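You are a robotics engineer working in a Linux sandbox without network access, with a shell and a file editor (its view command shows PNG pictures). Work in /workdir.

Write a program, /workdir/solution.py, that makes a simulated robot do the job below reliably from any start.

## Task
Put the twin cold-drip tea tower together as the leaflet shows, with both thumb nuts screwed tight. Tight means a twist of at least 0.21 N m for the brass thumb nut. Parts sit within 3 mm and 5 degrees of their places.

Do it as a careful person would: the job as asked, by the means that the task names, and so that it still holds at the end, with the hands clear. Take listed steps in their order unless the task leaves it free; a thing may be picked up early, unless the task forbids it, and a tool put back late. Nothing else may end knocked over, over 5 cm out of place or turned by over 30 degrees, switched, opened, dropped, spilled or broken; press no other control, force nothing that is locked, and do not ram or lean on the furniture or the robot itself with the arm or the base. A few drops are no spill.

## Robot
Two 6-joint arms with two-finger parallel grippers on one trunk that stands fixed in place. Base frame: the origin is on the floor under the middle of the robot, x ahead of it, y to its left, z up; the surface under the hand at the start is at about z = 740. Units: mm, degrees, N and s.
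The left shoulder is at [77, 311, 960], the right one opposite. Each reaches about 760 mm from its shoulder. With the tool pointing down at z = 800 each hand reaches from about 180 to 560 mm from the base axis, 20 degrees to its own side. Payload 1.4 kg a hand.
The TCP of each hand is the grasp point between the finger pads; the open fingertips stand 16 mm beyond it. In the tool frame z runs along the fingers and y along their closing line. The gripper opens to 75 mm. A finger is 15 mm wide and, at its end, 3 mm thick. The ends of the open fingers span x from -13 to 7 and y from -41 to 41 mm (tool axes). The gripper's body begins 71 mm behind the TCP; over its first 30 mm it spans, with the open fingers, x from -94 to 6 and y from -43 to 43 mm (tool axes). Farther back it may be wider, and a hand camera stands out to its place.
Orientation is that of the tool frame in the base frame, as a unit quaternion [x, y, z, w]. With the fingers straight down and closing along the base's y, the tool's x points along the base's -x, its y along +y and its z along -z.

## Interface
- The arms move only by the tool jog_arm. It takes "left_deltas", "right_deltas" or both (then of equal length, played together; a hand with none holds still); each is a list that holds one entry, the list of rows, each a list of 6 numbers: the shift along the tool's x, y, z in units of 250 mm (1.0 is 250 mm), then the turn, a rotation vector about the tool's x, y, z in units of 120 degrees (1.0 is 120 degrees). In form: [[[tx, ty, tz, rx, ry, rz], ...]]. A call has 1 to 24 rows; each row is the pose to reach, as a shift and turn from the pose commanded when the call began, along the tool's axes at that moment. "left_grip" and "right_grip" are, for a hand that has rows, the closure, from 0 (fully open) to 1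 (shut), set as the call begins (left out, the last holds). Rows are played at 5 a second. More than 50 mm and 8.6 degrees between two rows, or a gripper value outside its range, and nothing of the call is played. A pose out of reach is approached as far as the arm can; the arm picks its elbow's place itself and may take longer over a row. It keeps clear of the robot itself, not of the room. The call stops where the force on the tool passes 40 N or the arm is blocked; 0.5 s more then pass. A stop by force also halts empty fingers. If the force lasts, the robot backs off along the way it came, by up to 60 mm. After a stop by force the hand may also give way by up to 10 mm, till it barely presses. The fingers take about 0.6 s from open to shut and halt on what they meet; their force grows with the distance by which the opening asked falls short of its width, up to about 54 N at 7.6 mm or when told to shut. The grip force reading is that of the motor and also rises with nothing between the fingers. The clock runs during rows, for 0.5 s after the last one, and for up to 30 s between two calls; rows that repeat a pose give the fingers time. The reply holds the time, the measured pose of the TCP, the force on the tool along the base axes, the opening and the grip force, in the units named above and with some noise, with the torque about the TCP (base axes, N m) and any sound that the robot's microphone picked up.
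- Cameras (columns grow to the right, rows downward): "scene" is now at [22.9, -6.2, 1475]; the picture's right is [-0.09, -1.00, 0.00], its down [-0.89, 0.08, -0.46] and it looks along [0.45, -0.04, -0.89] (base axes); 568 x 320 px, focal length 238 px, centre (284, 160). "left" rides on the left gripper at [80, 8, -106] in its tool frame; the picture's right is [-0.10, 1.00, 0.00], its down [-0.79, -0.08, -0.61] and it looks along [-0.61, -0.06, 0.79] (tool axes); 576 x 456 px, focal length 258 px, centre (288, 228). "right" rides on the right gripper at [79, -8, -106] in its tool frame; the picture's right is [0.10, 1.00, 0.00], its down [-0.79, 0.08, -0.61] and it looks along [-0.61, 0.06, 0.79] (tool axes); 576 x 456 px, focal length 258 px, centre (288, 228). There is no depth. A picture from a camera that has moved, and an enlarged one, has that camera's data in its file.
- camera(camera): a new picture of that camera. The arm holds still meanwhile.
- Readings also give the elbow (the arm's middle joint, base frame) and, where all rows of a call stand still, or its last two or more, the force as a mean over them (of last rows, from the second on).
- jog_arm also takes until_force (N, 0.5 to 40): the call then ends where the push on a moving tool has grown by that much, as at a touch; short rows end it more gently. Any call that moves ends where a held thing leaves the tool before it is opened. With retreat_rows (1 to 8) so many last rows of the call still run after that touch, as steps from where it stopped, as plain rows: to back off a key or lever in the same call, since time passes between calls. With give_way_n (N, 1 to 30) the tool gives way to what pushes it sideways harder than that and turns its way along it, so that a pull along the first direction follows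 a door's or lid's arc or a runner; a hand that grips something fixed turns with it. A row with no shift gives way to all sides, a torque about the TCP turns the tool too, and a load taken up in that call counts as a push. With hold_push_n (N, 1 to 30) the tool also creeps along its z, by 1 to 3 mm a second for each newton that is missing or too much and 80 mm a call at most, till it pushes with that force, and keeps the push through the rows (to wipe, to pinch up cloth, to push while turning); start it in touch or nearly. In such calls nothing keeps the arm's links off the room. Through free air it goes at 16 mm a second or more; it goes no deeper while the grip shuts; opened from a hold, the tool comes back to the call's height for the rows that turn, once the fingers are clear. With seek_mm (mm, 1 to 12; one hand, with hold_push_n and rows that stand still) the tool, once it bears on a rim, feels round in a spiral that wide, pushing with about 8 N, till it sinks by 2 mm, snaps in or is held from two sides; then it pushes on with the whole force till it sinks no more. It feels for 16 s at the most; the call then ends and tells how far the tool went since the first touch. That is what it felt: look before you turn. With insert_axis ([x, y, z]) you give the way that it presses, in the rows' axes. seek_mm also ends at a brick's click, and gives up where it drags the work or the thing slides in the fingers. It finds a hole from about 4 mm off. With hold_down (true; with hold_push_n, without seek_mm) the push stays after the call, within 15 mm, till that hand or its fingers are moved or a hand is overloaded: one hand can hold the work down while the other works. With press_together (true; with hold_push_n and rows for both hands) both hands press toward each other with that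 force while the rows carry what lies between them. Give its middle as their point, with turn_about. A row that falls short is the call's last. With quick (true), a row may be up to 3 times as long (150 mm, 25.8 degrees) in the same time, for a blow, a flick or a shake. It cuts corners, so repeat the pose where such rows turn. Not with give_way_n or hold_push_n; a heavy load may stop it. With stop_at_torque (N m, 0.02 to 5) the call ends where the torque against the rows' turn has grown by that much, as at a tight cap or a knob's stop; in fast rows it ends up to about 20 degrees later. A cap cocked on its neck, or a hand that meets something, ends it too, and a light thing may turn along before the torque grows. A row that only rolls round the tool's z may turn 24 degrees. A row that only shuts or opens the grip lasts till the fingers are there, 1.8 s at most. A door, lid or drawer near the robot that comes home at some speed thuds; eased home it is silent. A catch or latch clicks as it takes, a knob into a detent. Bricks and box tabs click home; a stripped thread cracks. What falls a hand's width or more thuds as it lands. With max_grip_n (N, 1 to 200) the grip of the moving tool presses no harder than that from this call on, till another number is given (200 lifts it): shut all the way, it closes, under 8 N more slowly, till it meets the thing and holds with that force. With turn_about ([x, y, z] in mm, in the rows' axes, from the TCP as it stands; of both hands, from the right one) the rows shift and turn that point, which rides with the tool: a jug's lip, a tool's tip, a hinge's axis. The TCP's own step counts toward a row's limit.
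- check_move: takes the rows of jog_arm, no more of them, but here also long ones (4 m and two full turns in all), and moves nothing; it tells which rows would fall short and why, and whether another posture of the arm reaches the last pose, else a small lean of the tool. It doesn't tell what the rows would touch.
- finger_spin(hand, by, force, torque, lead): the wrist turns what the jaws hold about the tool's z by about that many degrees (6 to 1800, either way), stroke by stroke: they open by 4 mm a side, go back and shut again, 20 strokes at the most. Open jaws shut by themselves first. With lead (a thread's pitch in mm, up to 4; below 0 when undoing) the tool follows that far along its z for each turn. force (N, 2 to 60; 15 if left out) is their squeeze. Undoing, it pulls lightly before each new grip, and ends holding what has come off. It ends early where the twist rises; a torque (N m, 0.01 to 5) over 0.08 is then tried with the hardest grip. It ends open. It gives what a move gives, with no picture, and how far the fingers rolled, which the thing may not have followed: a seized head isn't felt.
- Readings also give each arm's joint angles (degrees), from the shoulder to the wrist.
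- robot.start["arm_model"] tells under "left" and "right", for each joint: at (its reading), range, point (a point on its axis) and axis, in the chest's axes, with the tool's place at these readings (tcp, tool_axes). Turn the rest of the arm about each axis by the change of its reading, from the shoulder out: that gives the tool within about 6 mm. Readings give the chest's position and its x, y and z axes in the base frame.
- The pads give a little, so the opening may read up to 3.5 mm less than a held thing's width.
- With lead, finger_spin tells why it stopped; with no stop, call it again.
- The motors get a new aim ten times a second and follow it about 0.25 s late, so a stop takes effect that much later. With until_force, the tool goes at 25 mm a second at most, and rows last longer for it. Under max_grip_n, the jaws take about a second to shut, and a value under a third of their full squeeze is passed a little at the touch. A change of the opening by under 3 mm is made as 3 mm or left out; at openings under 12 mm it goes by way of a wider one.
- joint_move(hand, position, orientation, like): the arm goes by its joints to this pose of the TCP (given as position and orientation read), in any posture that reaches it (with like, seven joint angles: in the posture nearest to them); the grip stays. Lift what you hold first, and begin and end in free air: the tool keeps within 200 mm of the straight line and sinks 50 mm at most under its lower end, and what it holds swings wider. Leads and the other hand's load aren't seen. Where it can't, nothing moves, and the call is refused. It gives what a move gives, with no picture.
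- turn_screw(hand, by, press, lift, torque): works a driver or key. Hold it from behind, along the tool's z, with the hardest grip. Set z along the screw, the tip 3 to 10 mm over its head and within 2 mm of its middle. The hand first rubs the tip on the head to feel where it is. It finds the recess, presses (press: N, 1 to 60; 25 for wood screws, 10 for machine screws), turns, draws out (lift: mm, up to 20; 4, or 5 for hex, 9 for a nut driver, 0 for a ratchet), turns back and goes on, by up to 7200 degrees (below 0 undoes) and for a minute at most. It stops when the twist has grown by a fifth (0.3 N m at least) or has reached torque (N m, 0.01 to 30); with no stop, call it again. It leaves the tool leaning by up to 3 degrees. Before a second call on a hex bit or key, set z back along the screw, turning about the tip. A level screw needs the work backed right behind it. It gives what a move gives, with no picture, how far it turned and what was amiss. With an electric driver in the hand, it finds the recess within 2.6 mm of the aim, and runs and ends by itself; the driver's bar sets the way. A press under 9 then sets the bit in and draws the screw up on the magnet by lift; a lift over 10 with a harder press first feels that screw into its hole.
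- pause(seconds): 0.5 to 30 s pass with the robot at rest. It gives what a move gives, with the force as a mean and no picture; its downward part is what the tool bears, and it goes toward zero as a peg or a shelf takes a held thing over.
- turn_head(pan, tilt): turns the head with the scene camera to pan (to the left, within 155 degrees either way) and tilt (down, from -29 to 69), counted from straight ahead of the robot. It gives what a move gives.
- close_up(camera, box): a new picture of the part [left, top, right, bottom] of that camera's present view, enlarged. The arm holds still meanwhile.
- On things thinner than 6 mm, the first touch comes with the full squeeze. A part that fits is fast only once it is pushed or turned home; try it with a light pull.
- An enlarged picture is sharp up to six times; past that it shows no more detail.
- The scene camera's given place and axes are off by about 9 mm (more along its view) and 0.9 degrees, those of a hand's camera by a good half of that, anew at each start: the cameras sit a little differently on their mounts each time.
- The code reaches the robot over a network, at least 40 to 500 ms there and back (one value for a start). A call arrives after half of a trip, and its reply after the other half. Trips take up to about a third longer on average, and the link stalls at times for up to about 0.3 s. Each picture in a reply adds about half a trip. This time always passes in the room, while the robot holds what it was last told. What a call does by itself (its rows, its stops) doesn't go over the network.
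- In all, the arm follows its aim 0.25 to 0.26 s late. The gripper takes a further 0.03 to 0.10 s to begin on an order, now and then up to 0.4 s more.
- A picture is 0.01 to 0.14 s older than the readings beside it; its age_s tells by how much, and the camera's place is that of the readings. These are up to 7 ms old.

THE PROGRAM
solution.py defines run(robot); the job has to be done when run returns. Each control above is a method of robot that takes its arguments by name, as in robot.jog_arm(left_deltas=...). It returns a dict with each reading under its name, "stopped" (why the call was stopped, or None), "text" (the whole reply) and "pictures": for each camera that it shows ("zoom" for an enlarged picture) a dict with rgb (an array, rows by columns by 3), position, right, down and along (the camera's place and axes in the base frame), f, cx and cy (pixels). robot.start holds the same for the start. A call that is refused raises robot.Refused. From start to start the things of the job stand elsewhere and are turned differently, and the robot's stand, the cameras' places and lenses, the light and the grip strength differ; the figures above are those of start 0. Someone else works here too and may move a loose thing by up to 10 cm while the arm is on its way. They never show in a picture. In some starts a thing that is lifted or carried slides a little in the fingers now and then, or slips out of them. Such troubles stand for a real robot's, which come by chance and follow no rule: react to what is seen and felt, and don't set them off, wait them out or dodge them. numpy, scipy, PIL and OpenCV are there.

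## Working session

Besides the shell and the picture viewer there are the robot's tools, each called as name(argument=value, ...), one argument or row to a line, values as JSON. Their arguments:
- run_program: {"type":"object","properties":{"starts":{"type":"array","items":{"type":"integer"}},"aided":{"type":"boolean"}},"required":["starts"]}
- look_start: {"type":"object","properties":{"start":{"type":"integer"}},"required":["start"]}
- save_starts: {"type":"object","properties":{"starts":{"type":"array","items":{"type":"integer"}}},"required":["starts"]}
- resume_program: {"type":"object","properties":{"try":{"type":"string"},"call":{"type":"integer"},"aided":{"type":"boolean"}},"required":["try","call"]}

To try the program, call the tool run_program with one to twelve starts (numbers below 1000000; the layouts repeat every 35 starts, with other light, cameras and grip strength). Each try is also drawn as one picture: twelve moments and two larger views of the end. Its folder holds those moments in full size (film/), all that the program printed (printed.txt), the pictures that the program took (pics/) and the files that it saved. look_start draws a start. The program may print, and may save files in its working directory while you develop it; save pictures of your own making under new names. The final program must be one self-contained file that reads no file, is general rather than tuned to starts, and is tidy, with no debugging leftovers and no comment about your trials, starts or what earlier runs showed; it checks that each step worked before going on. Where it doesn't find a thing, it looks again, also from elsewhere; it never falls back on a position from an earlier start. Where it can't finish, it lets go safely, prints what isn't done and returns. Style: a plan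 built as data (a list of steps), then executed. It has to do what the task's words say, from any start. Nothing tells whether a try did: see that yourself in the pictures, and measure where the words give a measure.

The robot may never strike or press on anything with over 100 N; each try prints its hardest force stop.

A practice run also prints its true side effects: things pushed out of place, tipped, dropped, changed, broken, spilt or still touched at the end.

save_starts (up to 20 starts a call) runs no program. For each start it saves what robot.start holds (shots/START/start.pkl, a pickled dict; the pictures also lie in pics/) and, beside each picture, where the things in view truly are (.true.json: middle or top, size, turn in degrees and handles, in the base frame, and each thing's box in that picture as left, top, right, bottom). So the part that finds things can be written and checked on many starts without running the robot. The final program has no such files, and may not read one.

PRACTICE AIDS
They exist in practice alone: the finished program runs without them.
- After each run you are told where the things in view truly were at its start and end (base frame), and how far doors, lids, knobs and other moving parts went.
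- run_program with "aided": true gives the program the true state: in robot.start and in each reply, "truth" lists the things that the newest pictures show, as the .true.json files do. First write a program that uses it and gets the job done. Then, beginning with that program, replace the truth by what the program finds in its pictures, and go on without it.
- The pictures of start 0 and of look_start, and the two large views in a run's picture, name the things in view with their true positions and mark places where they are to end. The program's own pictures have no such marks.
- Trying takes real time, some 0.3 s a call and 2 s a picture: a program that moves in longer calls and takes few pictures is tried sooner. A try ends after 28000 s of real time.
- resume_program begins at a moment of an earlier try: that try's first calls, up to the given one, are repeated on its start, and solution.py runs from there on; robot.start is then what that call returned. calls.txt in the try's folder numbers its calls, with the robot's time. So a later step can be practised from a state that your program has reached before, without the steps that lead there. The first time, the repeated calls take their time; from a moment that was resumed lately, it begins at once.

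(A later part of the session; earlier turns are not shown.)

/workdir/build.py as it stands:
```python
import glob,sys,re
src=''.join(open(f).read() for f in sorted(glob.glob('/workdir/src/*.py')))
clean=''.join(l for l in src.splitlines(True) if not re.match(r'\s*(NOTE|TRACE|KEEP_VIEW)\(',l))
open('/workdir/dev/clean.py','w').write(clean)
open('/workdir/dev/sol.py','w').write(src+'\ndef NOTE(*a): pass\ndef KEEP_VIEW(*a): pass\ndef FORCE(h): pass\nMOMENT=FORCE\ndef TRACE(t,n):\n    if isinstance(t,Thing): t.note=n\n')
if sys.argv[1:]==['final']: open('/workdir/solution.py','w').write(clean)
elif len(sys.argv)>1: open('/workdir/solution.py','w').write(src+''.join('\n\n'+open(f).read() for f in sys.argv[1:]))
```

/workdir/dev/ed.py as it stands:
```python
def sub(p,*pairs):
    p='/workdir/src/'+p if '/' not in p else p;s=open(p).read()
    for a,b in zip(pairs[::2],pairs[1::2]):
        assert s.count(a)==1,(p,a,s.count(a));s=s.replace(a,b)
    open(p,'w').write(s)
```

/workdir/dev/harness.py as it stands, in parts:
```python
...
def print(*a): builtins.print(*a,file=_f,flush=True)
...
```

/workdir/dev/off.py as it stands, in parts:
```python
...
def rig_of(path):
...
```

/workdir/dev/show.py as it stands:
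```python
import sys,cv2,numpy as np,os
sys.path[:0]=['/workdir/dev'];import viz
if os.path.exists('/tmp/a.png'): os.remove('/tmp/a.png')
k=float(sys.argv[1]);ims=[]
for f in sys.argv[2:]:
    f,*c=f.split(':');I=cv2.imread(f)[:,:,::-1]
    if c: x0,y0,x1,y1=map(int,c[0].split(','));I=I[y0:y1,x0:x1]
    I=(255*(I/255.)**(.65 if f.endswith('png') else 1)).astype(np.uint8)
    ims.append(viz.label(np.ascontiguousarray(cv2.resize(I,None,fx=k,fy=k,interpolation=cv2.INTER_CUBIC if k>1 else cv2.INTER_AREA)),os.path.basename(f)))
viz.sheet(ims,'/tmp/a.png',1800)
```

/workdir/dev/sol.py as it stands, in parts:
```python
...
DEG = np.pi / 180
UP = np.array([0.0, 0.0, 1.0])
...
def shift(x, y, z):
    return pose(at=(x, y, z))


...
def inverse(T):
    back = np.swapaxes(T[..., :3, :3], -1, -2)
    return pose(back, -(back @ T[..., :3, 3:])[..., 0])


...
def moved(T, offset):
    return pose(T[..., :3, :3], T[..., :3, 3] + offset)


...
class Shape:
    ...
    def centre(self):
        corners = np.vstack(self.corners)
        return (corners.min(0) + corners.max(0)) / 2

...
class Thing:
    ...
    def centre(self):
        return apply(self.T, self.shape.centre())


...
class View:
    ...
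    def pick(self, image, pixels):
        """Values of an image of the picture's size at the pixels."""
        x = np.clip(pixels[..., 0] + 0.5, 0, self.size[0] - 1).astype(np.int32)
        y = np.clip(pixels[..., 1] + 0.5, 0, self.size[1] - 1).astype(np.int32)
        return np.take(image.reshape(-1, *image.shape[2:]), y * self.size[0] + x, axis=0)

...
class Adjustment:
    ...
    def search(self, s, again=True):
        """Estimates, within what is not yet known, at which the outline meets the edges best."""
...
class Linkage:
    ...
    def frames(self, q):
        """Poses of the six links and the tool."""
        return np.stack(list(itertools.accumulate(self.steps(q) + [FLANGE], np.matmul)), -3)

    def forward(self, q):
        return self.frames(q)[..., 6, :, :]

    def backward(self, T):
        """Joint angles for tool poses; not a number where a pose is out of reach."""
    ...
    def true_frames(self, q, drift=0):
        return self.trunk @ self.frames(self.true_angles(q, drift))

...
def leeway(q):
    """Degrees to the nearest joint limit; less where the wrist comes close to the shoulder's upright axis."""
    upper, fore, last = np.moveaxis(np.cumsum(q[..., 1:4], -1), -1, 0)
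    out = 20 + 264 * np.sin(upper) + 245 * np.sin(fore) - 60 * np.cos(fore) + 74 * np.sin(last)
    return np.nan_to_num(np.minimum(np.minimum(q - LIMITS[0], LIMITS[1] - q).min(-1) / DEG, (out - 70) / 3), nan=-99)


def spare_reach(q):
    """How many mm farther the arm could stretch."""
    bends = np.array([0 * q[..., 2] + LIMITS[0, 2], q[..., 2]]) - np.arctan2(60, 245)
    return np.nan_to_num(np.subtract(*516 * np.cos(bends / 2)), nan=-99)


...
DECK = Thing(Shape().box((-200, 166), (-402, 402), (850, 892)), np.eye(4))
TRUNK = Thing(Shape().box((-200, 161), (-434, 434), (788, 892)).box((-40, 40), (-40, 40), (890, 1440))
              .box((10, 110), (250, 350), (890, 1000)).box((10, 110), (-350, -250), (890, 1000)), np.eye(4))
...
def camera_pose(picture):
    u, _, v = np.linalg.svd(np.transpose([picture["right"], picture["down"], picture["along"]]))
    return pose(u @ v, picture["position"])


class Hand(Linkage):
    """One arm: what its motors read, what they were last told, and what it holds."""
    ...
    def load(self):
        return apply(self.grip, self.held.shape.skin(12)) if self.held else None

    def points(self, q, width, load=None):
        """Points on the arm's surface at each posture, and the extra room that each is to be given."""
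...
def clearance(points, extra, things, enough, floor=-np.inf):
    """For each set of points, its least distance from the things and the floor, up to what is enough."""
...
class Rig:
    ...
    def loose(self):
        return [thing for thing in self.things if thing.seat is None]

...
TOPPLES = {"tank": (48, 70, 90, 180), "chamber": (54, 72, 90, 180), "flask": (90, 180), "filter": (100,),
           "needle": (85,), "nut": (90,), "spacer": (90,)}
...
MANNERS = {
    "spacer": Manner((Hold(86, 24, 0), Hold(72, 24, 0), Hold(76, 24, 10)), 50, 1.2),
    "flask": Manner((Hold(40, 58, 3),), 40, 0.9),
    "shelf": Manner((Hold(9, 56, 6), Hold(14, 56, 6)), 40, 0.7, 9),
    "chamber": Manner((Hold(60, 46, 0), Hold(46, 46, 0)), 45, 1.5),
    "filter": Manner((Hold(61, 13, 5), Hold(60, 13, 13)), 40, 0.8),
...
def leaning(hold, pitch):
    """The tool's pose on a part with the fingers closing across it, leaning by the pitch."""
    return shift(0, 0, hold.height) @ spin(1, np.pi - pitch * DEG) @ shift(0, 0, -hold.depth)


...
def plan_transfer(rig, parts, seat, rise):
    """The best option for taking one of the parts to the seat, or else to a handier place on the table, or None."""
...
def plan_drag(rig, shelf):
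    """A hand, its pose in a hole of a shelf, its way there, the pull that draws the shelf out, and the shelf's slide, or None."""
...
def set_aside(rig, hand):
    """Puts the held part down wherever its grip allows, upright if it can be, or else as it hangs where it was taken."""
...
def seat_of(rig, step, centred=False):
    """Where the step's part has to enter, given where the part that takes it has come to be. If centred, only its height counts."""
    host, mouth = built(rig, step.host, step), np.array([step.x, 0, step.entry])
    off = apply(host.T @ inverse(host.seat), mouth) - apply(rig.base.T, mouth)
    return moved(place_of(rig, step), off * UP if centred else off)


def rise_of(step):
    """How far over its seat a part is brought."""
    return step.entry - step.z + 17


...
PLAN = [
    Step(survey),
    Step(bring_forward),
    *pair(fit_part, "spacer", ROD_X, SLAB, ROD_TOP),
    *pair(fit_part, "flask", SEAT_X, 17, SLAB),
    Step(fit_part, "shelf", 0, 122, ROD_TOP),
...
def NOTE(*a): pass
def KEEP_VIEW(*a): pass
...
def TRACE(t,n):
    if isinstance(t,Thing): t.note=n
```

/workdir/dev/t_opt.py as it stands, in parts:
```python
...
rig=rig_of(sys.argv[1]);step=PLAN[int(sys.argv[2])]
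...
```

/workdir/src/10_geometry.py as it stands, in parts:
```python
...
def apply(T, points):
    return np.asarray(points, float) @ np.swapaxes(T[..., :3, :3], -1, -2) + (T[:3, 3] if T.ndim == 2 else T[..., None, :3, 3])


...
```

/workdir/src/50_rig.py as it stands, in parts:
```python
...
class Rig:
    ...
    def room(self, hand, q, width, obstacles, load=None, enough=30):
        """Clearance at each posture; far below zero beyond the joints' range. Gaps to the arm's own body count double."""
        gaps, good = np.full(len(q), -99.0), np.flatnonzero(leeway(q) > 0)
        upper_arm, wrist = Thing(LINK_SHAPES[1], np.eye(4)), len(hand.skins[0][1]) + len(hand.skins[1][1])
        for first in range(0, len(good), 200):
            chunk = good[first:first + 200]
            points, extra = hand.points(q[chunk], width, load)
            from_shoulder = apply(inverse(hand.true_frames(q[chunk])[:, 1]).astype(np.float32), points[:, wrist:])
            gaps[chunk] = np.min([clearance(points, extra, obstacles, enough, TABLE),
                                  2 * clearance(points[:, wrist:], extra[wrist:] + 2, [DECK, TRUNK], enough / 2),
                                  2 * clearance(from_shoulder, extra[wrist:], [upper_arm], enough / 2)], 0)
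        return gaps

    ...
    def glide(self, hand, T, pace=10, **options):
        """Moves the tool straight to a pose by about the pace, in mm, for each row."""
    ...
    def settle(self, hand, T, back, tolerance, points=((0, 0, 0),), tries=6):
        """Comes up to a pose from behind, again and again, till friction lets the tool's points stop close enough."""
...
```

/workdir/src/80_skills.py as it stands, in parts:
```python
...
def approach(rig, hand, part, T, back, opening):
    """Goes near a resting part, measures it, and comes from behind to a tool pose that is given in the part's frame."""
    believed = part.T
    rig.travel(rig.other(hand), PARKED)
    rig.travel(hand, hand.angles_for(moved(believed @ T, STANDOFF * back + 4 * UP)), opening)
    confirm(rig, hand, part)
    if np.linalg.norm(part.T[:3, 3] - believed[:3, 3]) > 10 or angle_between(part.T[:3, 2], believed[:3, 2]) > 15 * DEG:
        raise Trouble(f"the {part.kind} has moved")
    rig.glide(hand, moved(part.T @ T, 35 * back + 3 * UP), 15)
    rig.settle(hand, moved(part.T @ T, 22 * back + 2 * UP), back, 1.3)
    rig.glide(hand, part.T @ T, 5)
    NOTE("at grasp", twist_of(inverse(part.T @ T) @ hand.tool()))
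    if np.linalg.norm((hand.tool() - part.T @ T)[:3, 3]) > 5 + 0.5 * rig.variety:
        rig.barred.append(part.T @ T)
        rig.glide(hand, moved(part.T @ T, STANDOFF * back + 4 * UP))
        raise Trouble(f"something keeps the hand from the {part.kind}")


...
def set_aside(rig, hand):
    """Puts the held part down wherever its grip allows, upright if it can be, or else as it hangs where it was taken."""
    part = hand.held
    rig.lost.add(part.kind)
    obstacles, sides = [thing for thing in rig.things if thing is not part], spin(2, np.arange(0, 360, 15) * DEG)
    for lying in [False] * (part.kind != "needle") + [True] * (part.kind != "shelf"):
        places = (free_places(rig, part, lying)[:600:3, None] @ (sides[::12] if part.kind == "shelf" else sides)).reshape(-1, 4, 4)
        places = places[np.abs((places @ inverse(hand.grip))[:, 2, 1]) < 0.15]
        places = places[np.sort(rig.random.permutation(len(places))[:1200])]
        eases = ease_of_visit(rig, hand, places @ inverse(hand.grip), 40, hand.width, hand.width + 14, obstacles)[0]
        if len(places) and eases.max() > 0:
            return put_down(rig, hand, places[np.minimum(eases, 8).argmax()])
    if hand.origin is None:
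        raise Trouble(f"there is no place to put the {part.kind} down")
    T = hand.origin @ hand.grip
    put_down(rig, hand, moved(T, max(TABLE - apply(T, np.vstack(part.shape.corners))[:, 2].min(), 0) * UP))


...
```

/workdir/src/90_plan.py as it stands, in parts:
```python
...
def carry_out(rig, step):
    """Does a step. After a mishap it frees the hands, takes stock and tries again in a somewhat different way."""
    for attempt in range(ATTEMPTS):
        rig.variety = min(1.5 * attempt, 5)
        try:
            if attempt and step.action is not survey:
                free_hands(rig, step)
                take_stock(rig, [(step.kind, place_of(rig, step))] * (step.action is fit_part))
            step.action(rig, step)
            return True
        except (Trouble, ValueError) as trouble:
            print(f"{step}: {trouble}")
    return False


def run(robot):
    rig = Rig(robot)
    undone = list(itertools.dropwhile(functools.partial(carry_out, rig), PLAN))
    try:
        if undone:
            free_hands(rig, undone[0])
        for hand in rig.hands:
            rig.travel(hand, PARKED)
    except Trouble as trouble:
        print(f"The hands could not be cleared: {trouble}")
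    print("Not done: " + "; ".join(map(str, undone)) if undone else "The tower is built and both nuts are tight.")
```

View /workdir/runs/045_start461/film.png

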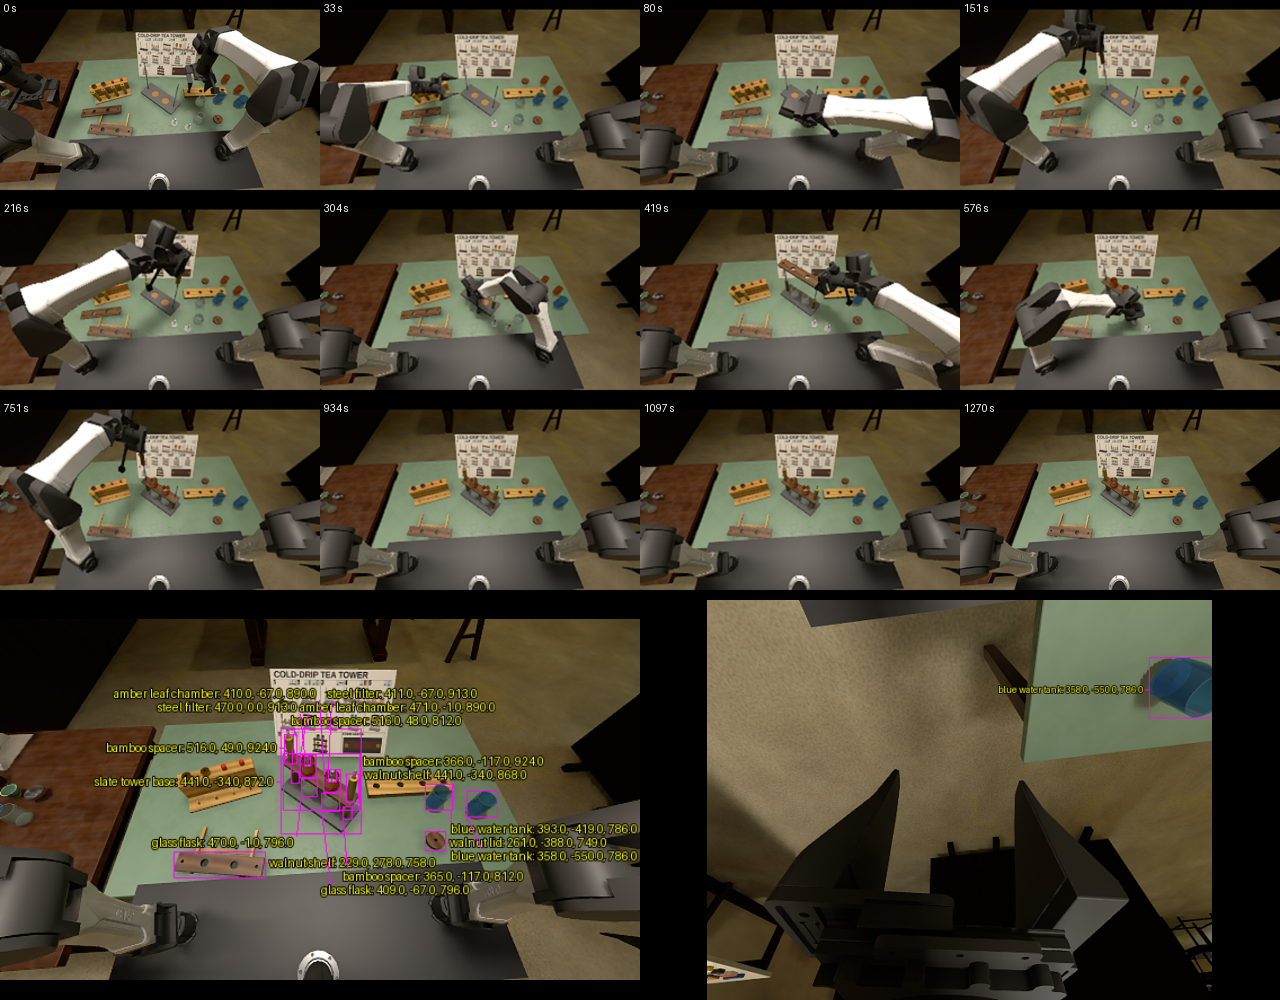

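```bash
cd /workdir; cat > dev/t_pics.py <<'E'
import sys,json,glob,pickle,os;sys.path[:0]=['/workdir/dev']
from off import *
d,a=sys.argv[1],int(sys.argv[2]);b=int(sys.argv[3]) if len(sys.argv)>3 else 9999
fs=sorted(glob.glob(d+'/pics/*.json'),key=lambda f:int(os.path.basename(f).split('_')[0]))
st=pickle.load(open(sorted(glob.glob('/workdir/shots/*/start.pkl'))[0],'rb'))
hands=[Hand(n,st) for n in ('left','right')]
np.set_printoptions(precision=1,suppress=True,linewidth=200)
for f in fs:
    n=int(os.path.basename(f).split('_')[0])
    if not a<=n<=b: continue
    j=json.load(open(f))
    if j['position'][2]>1400: continue
    C=camera_pose(j)
    for h in hands:
        T=C@inverse(h.mount);q=h.backward(T)
        if leeway(q)>-3: print(n,h.name,T[:3,3],'z',(100*T[:3,2]).round(),'y',(100*T[:3,1]).round(),q/DEG,round(float(leeway(q)),1),round(float(spare_reach(q))))
E
export OPENBLAS_NUM_THREADS=1; python3 dev/t_pics.py runs/045_start461 520; sed -n '/^def free_hands/,/^def run/p' src/90_plan.py | head -5; grep -rh "out of reach" runs/0[34]*/out.txt | grep -v "joint . at its end" | cut -c1-260 | sort | uniq -c | sort -rn | head
```

```text
520 left [ 370.5 -114.8 1073. ] z [ 40. -62. -67.] y [85. 53.  1.] [52.3 24.  64.6 43.9 86.3 -4. ] 40.6 48
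529 left [ 371.3 -115.1  950.7] z [ 40. -62. -67.] y [84. 54.  1.] [52.4 23.6 93.2 15.7 86.7 -3.7] 69.2 117
529 right [ 370.9 -113.5  950.1] z [ 40. -62. -67.] y [89. 42. 15.] [ 45.9  24.5  87.1  82.  136.1 120.3] -2.3 100
534 left [343.8 -72.  997.9] z [ 41. -62. -67.] y [84. 54.  1.] [51.8 10.8 99.2 22.4 86.4 -3.9] 65.6 135
541 right [233.4 285.  849.3] z [ 13.  70. -70.] y [-99.  16.  -3.] [72.7 52.2 68.2 14.4 85.2 -7.1] 44.2 55
557 right [231.1 283.1 850.2] z [ 12.  64. -76.] y [-99.  15.  -3.] [73.  55.2 59.9 24.2 85.6 -7.5] 35.9 39
571 right [232.4 281.6 849.9] z [ 12.  63. -76.] y [-99.  16.  -3.] [73.  55.5 59.2 25.2 86.2 -7.4] 35.2 38
587 right [232.8 283.4 854.2] z [ 12.  64. -76.] y [-99.  15.  -3.] [72.9 55.2 59.1 25.  85.7 -7.5] 35.1 38
602 right [232.6 282.1 855.3] z [ 12.  65. -75.] y [-99.  15.  -2.] [72.8 54.5 60.2 24.4 85.4 -7.3] 36.2 40
617 right [233.  281.3 848.7] z [ 12.  64. -76.] y [-99.  15.  -2.] [72.7 55.2 60.1 24.3 85.5 -7.3] 36.1 40
631 right [230.5 282.7 855. ] z [ 12.  64. -76.] y [-99.  15.  -3.] [73.1 54.9 59.3 25.2 85.8 -7.2] 35.3 38
647 left [238.4 342.7 842.1] z [  -7.    4. -100.] y [ 98. -16.  -8.] [  2.2  -9.  146.6  46.6  92.1 -97.2] 20.8 307
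662 right [235.1 282.4 853. ] z [ 13.  64. -76.] y [-99.  15.  -4.] [72.7 55.3 59.  25.2 86.  -7.9] 35.0 38
677 right [230.7 282.7 851.1] z [ 11.  64. -76.] y [-99.  15.  -2.] [73.  55.  60.  24.3 85.5 -7.2] 36.0 39
691 right [232.5 280.7 850.3] z [ 12.  69. -72.] y [-99.  15.  -3.] [72.6 51.9 67.9 16.1 85.1 -7.2] 43.9 55
705 left [226.1 266.4 840.9] z [ -3.  25. -97.] y [-98.  17.   7.] [ 10.6 -10.3 146.   48.5 103.9  90.7] 27.3 305
719 right [232.2 282.9 847.3] z [ 12.  58. -81.] y [-99.  15.  -4.] [73.3 60.5 48.5 34.8 86.9 -7.8] 24.5 22
733 right [234.4 282.2 851.9] z [ 11.  59. -80.] y [-99.  15.  -3.] [72.9 60.  48.5 35.  86.4 -7.9] 24.5 21
748 right [233.5 282.8 853.4] z [ 12.  64. -76.] y [-99.  15.  -3.] [72.8 55.4 58.7 25.4 85.6 -7.6] 34.7 37
762 right [231.9 282.4 853.3] z [ 12.  64. -76.] y [-99.  15.  -3.] [73.  55.  59.5 24.9 86.  -7.6] 35.5 38
def free_hands(rig, step):
    """Leaves what a hand still holds in a safe place."""
    for hand in rig.hands:
        part = hand.held
        if part:
```

```bash
cd /workdir; tail -32 runs/045_start465/calls.txt | tr '\n' ';'; ls runs/045_start465/pics | sort -n | tail -12 | tr '\n' ' '; OPENBLAS_NUM_THREADS=1 python3 dev/t_pics.py runs/045_start465 $(( $(ls runs/045_start465/pics | sort -n | tail -1 | cut -d_ -f1) - 40 )); python3 dev/show.py 0.8 $(ls runs/045_start465/pics/*.png | sort -t/ -k4 -n | tail -4) runs/045_start465/film/11*
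```

```text
779 1615.2 s close_up;780 1617.9 s jog_arm;781 1617.9 s close_up;782 1618.0 s close_up;783 1620.3 s jog_arm;784 1620.4 s close_up;785 1620.5 s close_up;786 1622.2 s jog_arm;787 1623.2 s jog_arm;788 1625.7 s jog_arm;789 1625.8 s close_up;790 1625.8 s close_up;791 1633.5 s jog_arm;792 1635.0 s jog_arm;793 1635.1 s close_up;794 1635.2 s close_up;795 1636.7 s jog_arm;796 1639.1 s jog_arm;797 1641.4 s jog_arm;798 1643.8 s jog_arm;799 1646.2 s jog_arm;800 1647.9 s jog_arm;801 1649.4 s jog_arm;802 1651.2 s jog_arm;803 1651.2 s close_up;804 1656.9 s jog_arm;805 1658.6 s jog_arm;806 1658.7 s close_up;807 1658.8 s close_up;808 1662.0 s jog_arm;809 1664.3 s jog_arm;810 1665.1 s jog_arm;852_zoom.json 852_zoom.png 855_zoom.json 855_zoom.png 856_zoom.json 856_zoom.png 866_zoom.json 866_zoom.png 869_zoom.json 869_zoom.png 870_zoom.json 870_zoom.png 835 right [ 342.  -135.7 1072.2] z [ 63.  41. -66.] y [-51.  86.   6.] [ 28.  -20.1 111.1  40.4  85.9   1. ] 47.6 173
840 right [ 342.  -135.9 1063.4] z [ 64.  42. -64.] y [-50.  86.   6.] [ 27.9 -21.7 115.1  36.6  85.7   1.2] 51.4 187
843 right [ 340.3 -135.2 1051.9] z [ 65.  43. -63.] y [-51.  86.   6.] [ 28.2 -23.  118.9  33.3  86.    1.5] 51.4 200
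846 right [ 341.3 -135.8 1040.3] z [ 66.  43. -62.] y [-50.  86.   7.] [ 27.9 -23.9 122.6  29.5  85.8   1.4] 50.9 214
851 right [ 295.  -163.8 1084.5] z [ 65.  43. -62.] y [-50.  86.   6.] [ 27.  -33.3 116.7  45.2  85.1   0.7] 33.1 193
855 right [ 369.2 -407.6  808.3] z [ 20. -73. -65.] y [97. 24.  3.] [ -2.8  16.6 137.2   6.4 136.3  65.9] 37.7 270
869 right [ 359.5  -51.4 1100.5] z [ 64.  43. -64.] y [-52.  85.   6.] [41.  -6.7 95.4 41.2 95.4  8.7] 46.8 123
```

View /tmp/a.png

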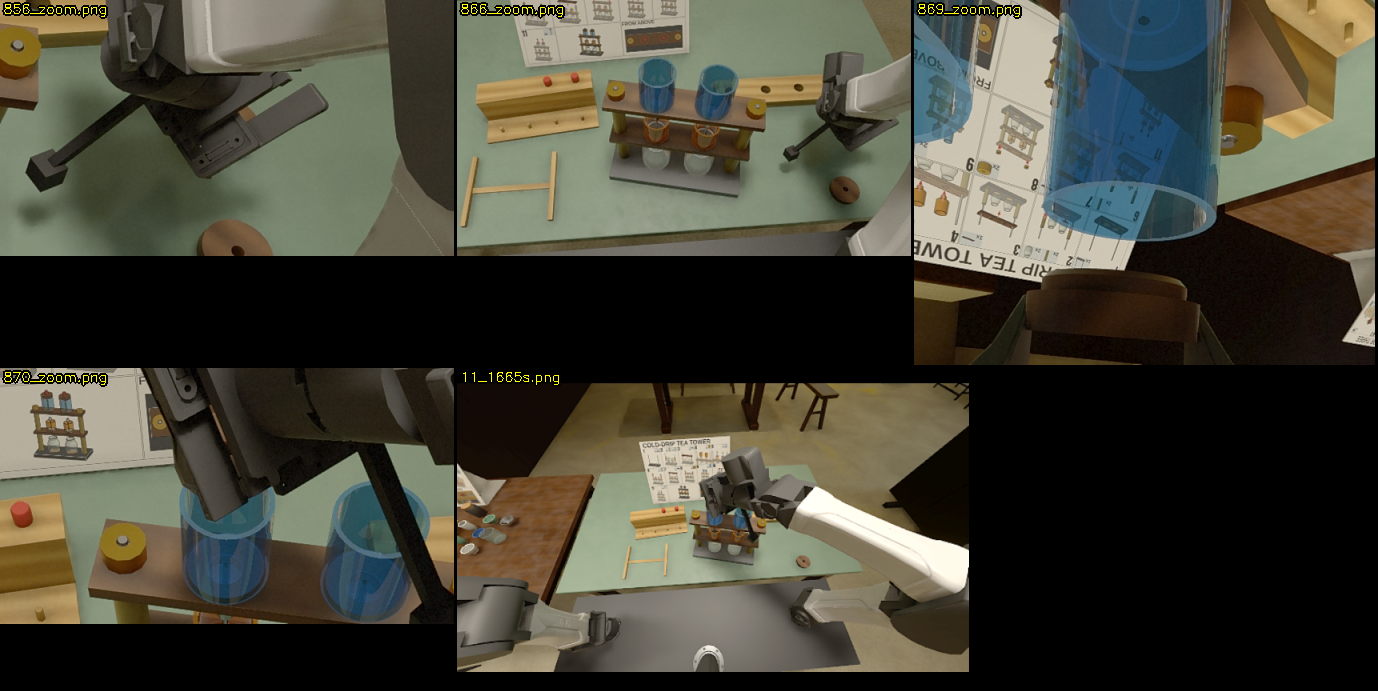

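```bash
cd /workdir; cat > dev/t_deck.py <<'E'
import sys,json,glob,pickle,os;sys.path[:0]=['/workdir/dev']
from off import *
st=pickle.load(open(sorted(glob.glob('/workdir/shots/*/start.pkl'))[0],'rb'))
hands={n:Hand(n,st) for n in ('left','right')}
np.set_printoptions(precision=1,suppress=True,linewidth=200)
def nominal(h,q,w):
    h.true_frames=lambda q,d=0:h.frames(q)
    p,e=h.points(q,w);wr=len(h.skins[0][1])+len(h.skins[1][1])
    return clearance(p[:,wr:],e[wr:],[DECK,TRUNK],40),clearance(p[:,len(h.skins[0][1]):wr],0*e[len(h.skins[0][1]):wr],[DECK,TRUNK],40)
for n,name in [(541,'right'),(557,'right'),(571,'right'),(719,'right'),(647,'left'),(705,'left')]:
    j=json.load(open('/workdir/runs/045_start461/pics/%d_zoom.json'%n));h=hands[name]
    T=camera_pose(j)@inverse(h.mount)
    for way,nm in ((T[:3,2],'z'),(-UP,'down')):
        q=h.backward(moved(T,np.outer([0,18,35,50,70],way)))
        print(n,name,nm,*nominal(h,q,75))
# least nominal clearance reached in logged runs
out=[]
for d in sorted(glob.glob('/workdir/runs/042_*')+glob.glob('/workdir/runs/039_*')+glob.glob('/workdir/runs/037_*')):
    log=pickle.load(open(d+'/log.pkl','rb'))
    for k,(nm,kw,r) in enumerate(log):
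        if nm!='jog_arm' or 'left_position' not in r: continue
        for name,h in hands.items():
            if name+'_deltas' in kw and r[name+'_position'][0]<300 and r[name+'_position'][2]<900:
                q=np.delete(r[name+'_joint angles'],2)*DEG
                c=nominal(h,q[None],r[name+'_width'])[0][0]
                t=[l for l in r['text'].split('\n') if 'reach' in l]
                if c<9 or t: out.append((round(float(c),1),d[-12:],k,name,r[name+'_position'],t[0][:200] if t else ''))
for o in sorted(out)[:25]: print(o)
print([o for o in out if o[-1]][:6])
E
export OPENBLAS_NUM_THREADS=1; python3 dev/t_deck.py
```

```text
541 right z [-2.8 -1.3  0.9  2.9  6.2] [40. 40. 40. 40. 40.]
541 right down [-2.8 -3.7 -3.7 -2.3  0.2] [40. 40. 40. 40. 40.]
557 right z [-3.5 -3.  -1.   0.7  3.8] [40. 40. 40. 40. 40.]
557 right down [-3.5 -5.1 -5.1 -3.6 -1.4] [40. 40. 40. 40. 40.]
571 right z [-2.5 -2.   0.1  2.   5.2] [40. 40. 40. 40. 40.]
571 right down [-2.5 -4.3 -4.3 -2.7 -0.4] [40. 40. 40. 40. 40.]
719 right z [-2.4 -1.9  0.1  1.8  nan] [40. 40. 40. 40. nan]
719 right down [-2.4 -4.1 -4.1 -2.5 -0.1] [40. 40. 40. 40. 40.]
647 left z [ 5.8 -2.1 -3.3 -3.9 -0.8] [40. 40. 40. 40. 40.]
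647 left down [ 5.8 -0.9 -0.9 -0.4  4.1] [40. 40. 40. 40. 40.]
705 left z [ 2.3 -1.3 -1.8 -2.   2.1] [40. 40. 40. 40. 40.]
705 left down [ 2.3 -0.8 -0.8 -0.6  4.2] [40. 40. 40. 40. 40.]
(-9.1, '039_start352', 304, 'right', [297.3, -130.0, 880.5], '')
(-8.8, '039_start352', 305, 'right', [297.9, -131.6, 880.3], '')
(-8.8, '039_start352', 306, 'right', [297.7, -131.2, 880.3], '')
(-8.1, '039_start352', 309, 'right', [297.2, -130.8, 880.5], '')
(-8.0, '039_start352', 310, 'right', [296.6, -130.8, 879.9], '')
(-5.6, '037_start301', 413, 'right', [188.0, -82.5, 835.1], "right hand out of reach, approached as far as the arm can: row 7 (row 7: the arm would meet the robot's body; short by 4.0 mm and 0.0 degrees)")
(-5.2, '037_start301', 451, 'right', [190.2, -88.6, 811.4], '')
(-4.8, '037_start301', 450, 'right', [190.7, -88.4, 811.4], '')
(-2.6, '037_start301', 448, 'right', [189.9, -86.7, 833.7], '')
(-2.4, '037_start301', 395, 'right', [190.9, -85.4, 837.5], "right hand out of reach, approached as far as the arm can: row 5 (row 5: the arm would meet the robot's body; short by 3.0 mm and 0.0 degrees)")
(-2.4, '037_start301', 412, 'right', [189.4, -83.1, 845.2], '')
(-2.3, '037_start301', 430, 'right', [190.5, -94.8, 831.3], "right hand out of reach, approached as far as the arm can: row 8 (row 8: the arm would meet the robot's body; short by 3.0 mm and 1.0 degrees)")
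(-1.8, '037_start301', 449, 'right', [191.2, -87.5, 835.0], '')
(-1.5, '042_start444', 529, 'right', [235.1, 279.2, 779.9], '')
(-0.9, '042_start453', 147, 'left', [236.5, -35.6, 864.6], '')
(-0.9, '042_start453', 150, 'left', [235.9, -35.9, 864.7], '')
(-0.9, '042_start453', 151, 'left', [236.3, -35.7, 864.7], '')
(-0.7, '037_start301', 391, 'right', [190.5, -84.3, 877.4], '')
(-0.6, '037_start301', 447, 'right', [190.5, -88.0, 847.9], '')
(-0.3, '037_start306', 530, 'left', [223.1, 98.3, 795.0], '')
(0.1, '042_start453', 138, 'left', [238.5, -36.7, 864.9], '')
(0.2, '042_start453', 137, 'left', [238.5, -36.7, 885.1], '')
(0.3, '037_start301', 394, 'right', [190.8, -83.8, 843.4], '')
(0.3, '042_start453', 144, 'left', [237.0, -35.8, 864.6], '')
(0.6, '037_start301', 197, 'left', [204.8, 53.2, 787.0], '')
[(-2.4, '037_start301', 395, 'right', [190.9, -85.4, 837.5], "right hand out of reach, approached as far as the arm can: row 5 (row 5: the arm would meet the robot's body; short by 3.0 mm and 0.0 degrees)"), (-5.6, '037_start301', 413, 'right', [188.0, -82.5, 835.1], "right hand out of reach, approached as far as the arm can: row 7 (row 7: the arm would meet the robot's body; short by 4.0 mm and 0.0 degrees)"), (-2.3, '037_start301', 430, 'right', [190.5, -94.8, 831.3], "right hand out of reach, approached as far as the arm can: row 8 (row 8: the arm would meet the robot's body; short by 3.0 mm and 1.0 degrees)"), (3.9, '037_start306', 532, 'left', [223.3, 106.2, 782.5], "left hand out of reach, approached as far as the arm can: row 1 (row 1: the arm would meet the robot's body; short by 5.0 mm and 0.0 degrees)")]
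```

```bash
cd /workdir; python3 - <<'E'
import sys
sys.path[:0]=['dev']
from ed import sub
sub('90_plan.py',"""        except (Trouble, ValueError) as trouble:""","""        except Exception as trouble:""",
"""    except Trouble as trouble:
        print(f"The hands""","""    except Exception as trouble:
        print(f"The hands""")
sub('80_skills.py',"""[True] * (part.kind != "shelf"):""","""[True] * (part.kind in TOPPLES):""",
"""    rig.glide(hand, moved(part.T @ T, 35 * back + 3 * UP), 15)
    rig.settle(hand, moved(part.T @ T, 22 * back + 2 * UP), back, 1.3)
    rig.glide(hand, part.T @ T, 5)
""","""    try:
        rig.glide(hand, moved(part.T @ T, 35 * back + 3 * UP), 15)
        rig.settle(hand, moved(part.T @ T, 22 * back + 2 * UP), back, 1.3)
        rig.glide(hand, part.T @ T, 5)
    except Blocked:
        rig.barred += [part.T @ T] * 2
        raise
""")
sub('50_rig.py',
'''        """Clearance at each posture; far below zero beyond the joints' range. Gaps to the arm's own body count double."""''',
'''        """Clearance at each posture; far below zero beyond the joints' range.

        Gaps to the robot's own body count double, both as they are and as the robot reckons them from its motors."""''',
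"""            from_shoulder = apply(inverse(hand.true_frames(q[chunk])[:, 1]).astype(np.float32), points[:, wrist:])
""","""            back = inverse(hand.true_frames(q[chunk]))
            from_shoulder, as_read = (apply(np.float32(T), points[:, wrist:]) for T in (back[:, 1], hand.forward(q[chunk]) @ back[:, 6]))
""",
"""                                  2 * clearance(from_shoulder,""","""                                  2 * clearance(as_read, extra[wrist:] - 1, [DECK, TRUNK], enough / 2),
                                  2 * clearance(from_shoulder,""")
E
python3 build.py; cat dev/t_opt.py; ls runs/042_start444/ck* | tr '\n' ' '; sed -n '/^def inverse/,+8p' src/10_geometry.py
```

```text
from off import *
rig=rig_of(sys.argv[1]);step=PLAN[int(sys.argv[2])]
seat=seat_of(rig,step);rise=rise_of(step)
def pitch(T): return np.degrees(np.arctan2(np.hypot(*T[:2,2]),-T[2,2]))*np.sign(-T[2,0])
parts=[t for t in rig.loose() if t.kind==step.kind]
def sh(g): return '%s %d@%d ease %.1f merit %.1f -> %s'%(g.hand.name,pitch(g.place),g.place[0,3],g.ease,g.merit,g.target[:2,3])
for p in parts:
  for T in frames_of(p):
    site=Site(rig,p,T,MANNERS[p.kind].lift);goal=Site(rig,p,seat,rise,False);g=best_grasp(rig,site,goal)
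    print(p.T[:3,3],'direct',g and sh(g))
    for o in halts(rig,p,site,goal):
        if o.ease>0: print('   halt merit %.1f ease %.1f'%(o.merit,o.ease),sh(o.grasp),'|',sh(best_grasp(rig,Site(rig,p,o.grasp.target,40),goal)))
runs/042_start444/ck_0068.pkl runs/042_start444/ck_0108.pkl runs/042_start444/ck_0147.pkl runs/042_start444/ck_0176.pkl runs/042_start444/ck_0205.pkl runs/042_start444/ck_0285.pkl runs/042_start444/ck_0322.pkl runs/042_start444/ck_0363.pkl runs/042_start444/ck_0404.pkl runs/042_start444/ck_0449.pkl runs/042_start444/ck_0491.pkl runs/042_start444/ck_0520.pkl runs/042_start444/ck_0577.pkl runs/042_start444/ck_0625.pkl runs/042_start444/ck_0663.pkl runs/042_start444/ck_0721.pkl runs/042_start444/ck_0783.pkl runs/042_start444/ck_0818.pkl runs/042_start444/ck_0880.pkl runs/042_start444/ck_0934.pkl runs/042_start444/ck_1027.pkl runs/042_start444/ck_1073.pkl runs/042_start444/ck_1110.pkl def inverse(T):
    back = np.swapaxes(T[..., :3, :3], -1, -2)
    return pose(back, -(back @ T[..., :3, 3:])[..., 0])


def nudge(twist):
    return pose(rotation(twist[3:]), twist[:3])
```

```bash
cd /workdir/dev; cat > t_nom.py <<'E'
from off import *
import glob,time,re,sol
def pitch(T): return np.degrees(np.arctan2(np.hypot(*T[:2,2]),-T[2,2]))*np.sign(-T[2,0])
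def sh(o): return o and '%s %d@%d ease %.1f -> %s'%(o.grasp.hand.name,pitch(o.grasp.pick),o.grasp.pick[0,3],o.ease,o.grasp.target[:2,3].round())
for d in sys.argv[1:]:
    txt=open(d+'/out.txt').read()
    m=re.search(r'CK done 12 \[#(\d+)',txt)
    if not m: continue
    rig=rig_of(d+'/ck_%04d.pkl'%int(m[1]));step=PLAN[13]
    parts=[t for t in rig.loose() if t.kind=='shelf']
    if parts[0].centre()[0]>262: continue
    g=re.search(r'STEP 13.*?\n(?:.*\n)*?.*(grasp \w+ \S+ \S+|drag)',txt)
    t=time.time();o=plan_transfer(rig,parts,seat_of(rig,step),rise_of(step))
    print(d[-12:],parts[0].centre().round(),'was',g[1],'now',sh(o),'drag',o or bool(plan_drag(rig,parts[0])) if not o else '-','%.1fs'%(time.time()-t),flush=True)
E
cat > t_aside.py <<'E'
from off import *
import sol
rig=rig_of('/workdir/runs/042_start444/ck_0068.pkl')
sol.put_down=lambda rig,hand,T:print('   put',T[:3,3].round(),T[2,2].round(2))
for kind in MANNERS:
    part=next(t for t in rig.loose() if t.kind==kind)
    for deep in (0,45):
        hand=rig.hands[1];T=leaning(MANNERS[kind].holds[0],50)
        hand.held,hand.grip,hand.origin=part,inverse(T)@shift(0,0,deep),part.T@T
        print(kind,deep,end='')
        try: set_aside(rig,hand)
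        except Trouble as e: print(e)
        hand.held=None
E
export OPENBLAS_NUM_THREADS=1; (timeout 170 python3 t_nom.py ../runs/042_* > /tmp/n1.txt 2>&1; timeout 60 python3 t_aside.py > /tmp/n3.txt 2>&1) & timeout 200 python3 t_nom.py ../runs/039_* ../runs/037_* > /tmp/n2.txt 2>&1; wait; cat /tmp/n1.txt /tmp/n2.txt /tmp/n3.txt | cut -c1-170
```

```text
042_start420 [224. 266. 760.] was grasp right -0.13 7.25 now left 8@-89 ease 4.0 -> [345. 475.] drag - 1.7s
042_start423 [224. 288. 757.] was grasp left 0.80 5.99 now left 27@-87 ease 6.0 -> [248. -32.] drag - 1.9s
042_start433 [191. 239. 760.] was drag now None drag True 28.5s
042_start439 [201. 210. 758.] was drag now None drag True 28.6s
042_start443 [209.  85. 753.] was drag now None drag True 28.6s
042_start444 [235. 268. 757.] was grasp right 7.99 4.89 now left 48@-60 ease 6.0 -> [424. -39.] drag - 0.5s
042_start447 [237. 486. 755.] was grasp left 9.75 4.92 now left 52@-4 ease 4.9 -> [338. 145.] drag - 2.4s
042_start449 [218. 153. 754.] was drag now None drag True 30.8s
042_start453 [260. 247. 758.] was grasp right 19.69 8.76 now right 44@-4 ease 8.8 -> [364.  -8.] drag - 1.6s
039_start352 [183. 313. 759.] was drag now None drag True 29.2s
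039_start356 [229. 282. 759.] was grasp left 13.77 8.98 now left 0@50 ease 8.1 -> [345.  50.] drag - 1.8s
039_start363 [187. 239. 758.] was drag now None drag True 28.9s
039_start366 [209. 213. 757.] was drag now None drag True 28.7s
039_start376 [217. 205. 759.] was drag now None drag True 30.5s
039_start378 [251. 352. 758.] was grasp right 15.36 8.55 now right 56@-34 ease 8.6 -> [479.  40.] drag - 1.0s
037_start283 [228. 286. 758.] was grasp left 3.83 6.08 now left 32@-86 ease 6.2 -> [251. -34.] drag - 0.4s
037_start284 [199. 316. 761.] was drag now None drag True 31.2s
037_start298 [237. 266. 758.] was grasp right 13.33 7.20 now right 44@25 ease 7.7 -> [419.   2.] drag - 0.9s
037_start304 [233. 269. 758.] was grasp right 6.44 5.95 now right 59@-35 ease 6.0 -> [421. -38.] drag - 1.9s
037_start306 [221. 205. 751.] was grasp left -11.92 3.47 now None drag True 32.3s
spacer 0   put [ 345. -200.  740.] 1.0
spacer 45   put [ 345. -200.  740.] 1.0
flask 0   put [295. -75. 740.] 1.0
flask 45   put [ 230. -100.  769.] 0.0
shelf 0   put [323. 289. 750.] 1.0
shelf 45   put [323. 289. 795.] 1.0
chamber 0   put [ 295. -175.  740.] 1.0
chamber 45   put [ 295. -225.  740.] 1.0
filter 0   put [295. -75. 739.] 1.0
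filter 45   put [ 345. -225.  739.] 1.0
nut 0   put [245. -50. 740.] 1.0
nut 45   put [212. -75. 755.] 0.0
tank 0   put [ 320. -125.  740.] 1.0
tank 45   put [ 320. -125.  740.] 1.0
lid 0   put [ 320. -225.  740.] 1.0
lid 45   put [ 382. -319.  785.] 1.0
needle 0   put [512. 271. 743.] 1.0
needle 45   put [512. 271. 788.] 1.0
```

```bash
cd /workdir; cp -r src old/src_n; python3 build.py final; cp solution.py old/final_n.py; python3 -c "
import runpy;g=runpy.run_path('/workdir/solution.py');print(len(g['PLAN']))"; grep -c "NOTE\|TRACE\|KEEP_VIEW" solution.py; diff old/final_m.py solution.py
```

```text
24
0
899c899,901
<         """Clearance at each posture; far below zero beyond the joints' range. Gaps to the arm's own body count double."""
---
>         """Clearance at each posture; far below zero beyond the joints' range.
> 
>         Gaps to the robot's own body count double, both as they are and as the robot reckons them from its motors."""
905c907,908
<             from_shoulder = apply(inverse(hand.true_frames(q[chunk])[:, 1]).astype(np.float32), points[:, wrist:])
---
>             back = inverse(hand.true_frames(q[chunk]))
>             from_shoulder, as_read = (apply(np.float32(T), points[:, wrist:]) for T in (back[:, 1], hand.forward(q[chunk]) @ back[:, 6]))
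907a911
>                                   2 * clearance(as_read, extra[wrist:] - 1, [DECK, TRUNK], enough / 2),
1940,1942c1944,1950
<     rig.glide(hand, moved(part.T @ T, 35 * back + 3 * UP), 15)
<     rig.settle(hand, moved(part.T @ T, 22 * back + 2 * UP), back, 1.3)
<     rig.glide(hand, part.T @ T, 5)
---
>     try:
>         rig.glide(hand, moved(part.T @ T, 35 * back + 3 * UP), 15)
>         rig.settle(hand, moved(part.T @ T, 22 * back + 2 * UP), back, 1.3)
>         rig.glide(hand, part.T @ T, 5)
>     except Blocked:
>         rig.barred += [part.T @ T] * 2
>         raise
2055c2063
<     for lying in [False] * (part.kind != "needle") + [True] * (part.kind != "shelf"):
---
>     for lying in [False] * (part.kind != "needle") + [True] * (part.kind in TOPPLES):
2499c2507
<         except (Trouble, ValueError) as trouble:
---
>         except Exception as trouble:
2512c2520
<     except Trouble as trouble:
---
>     except Exception as trouble:
```

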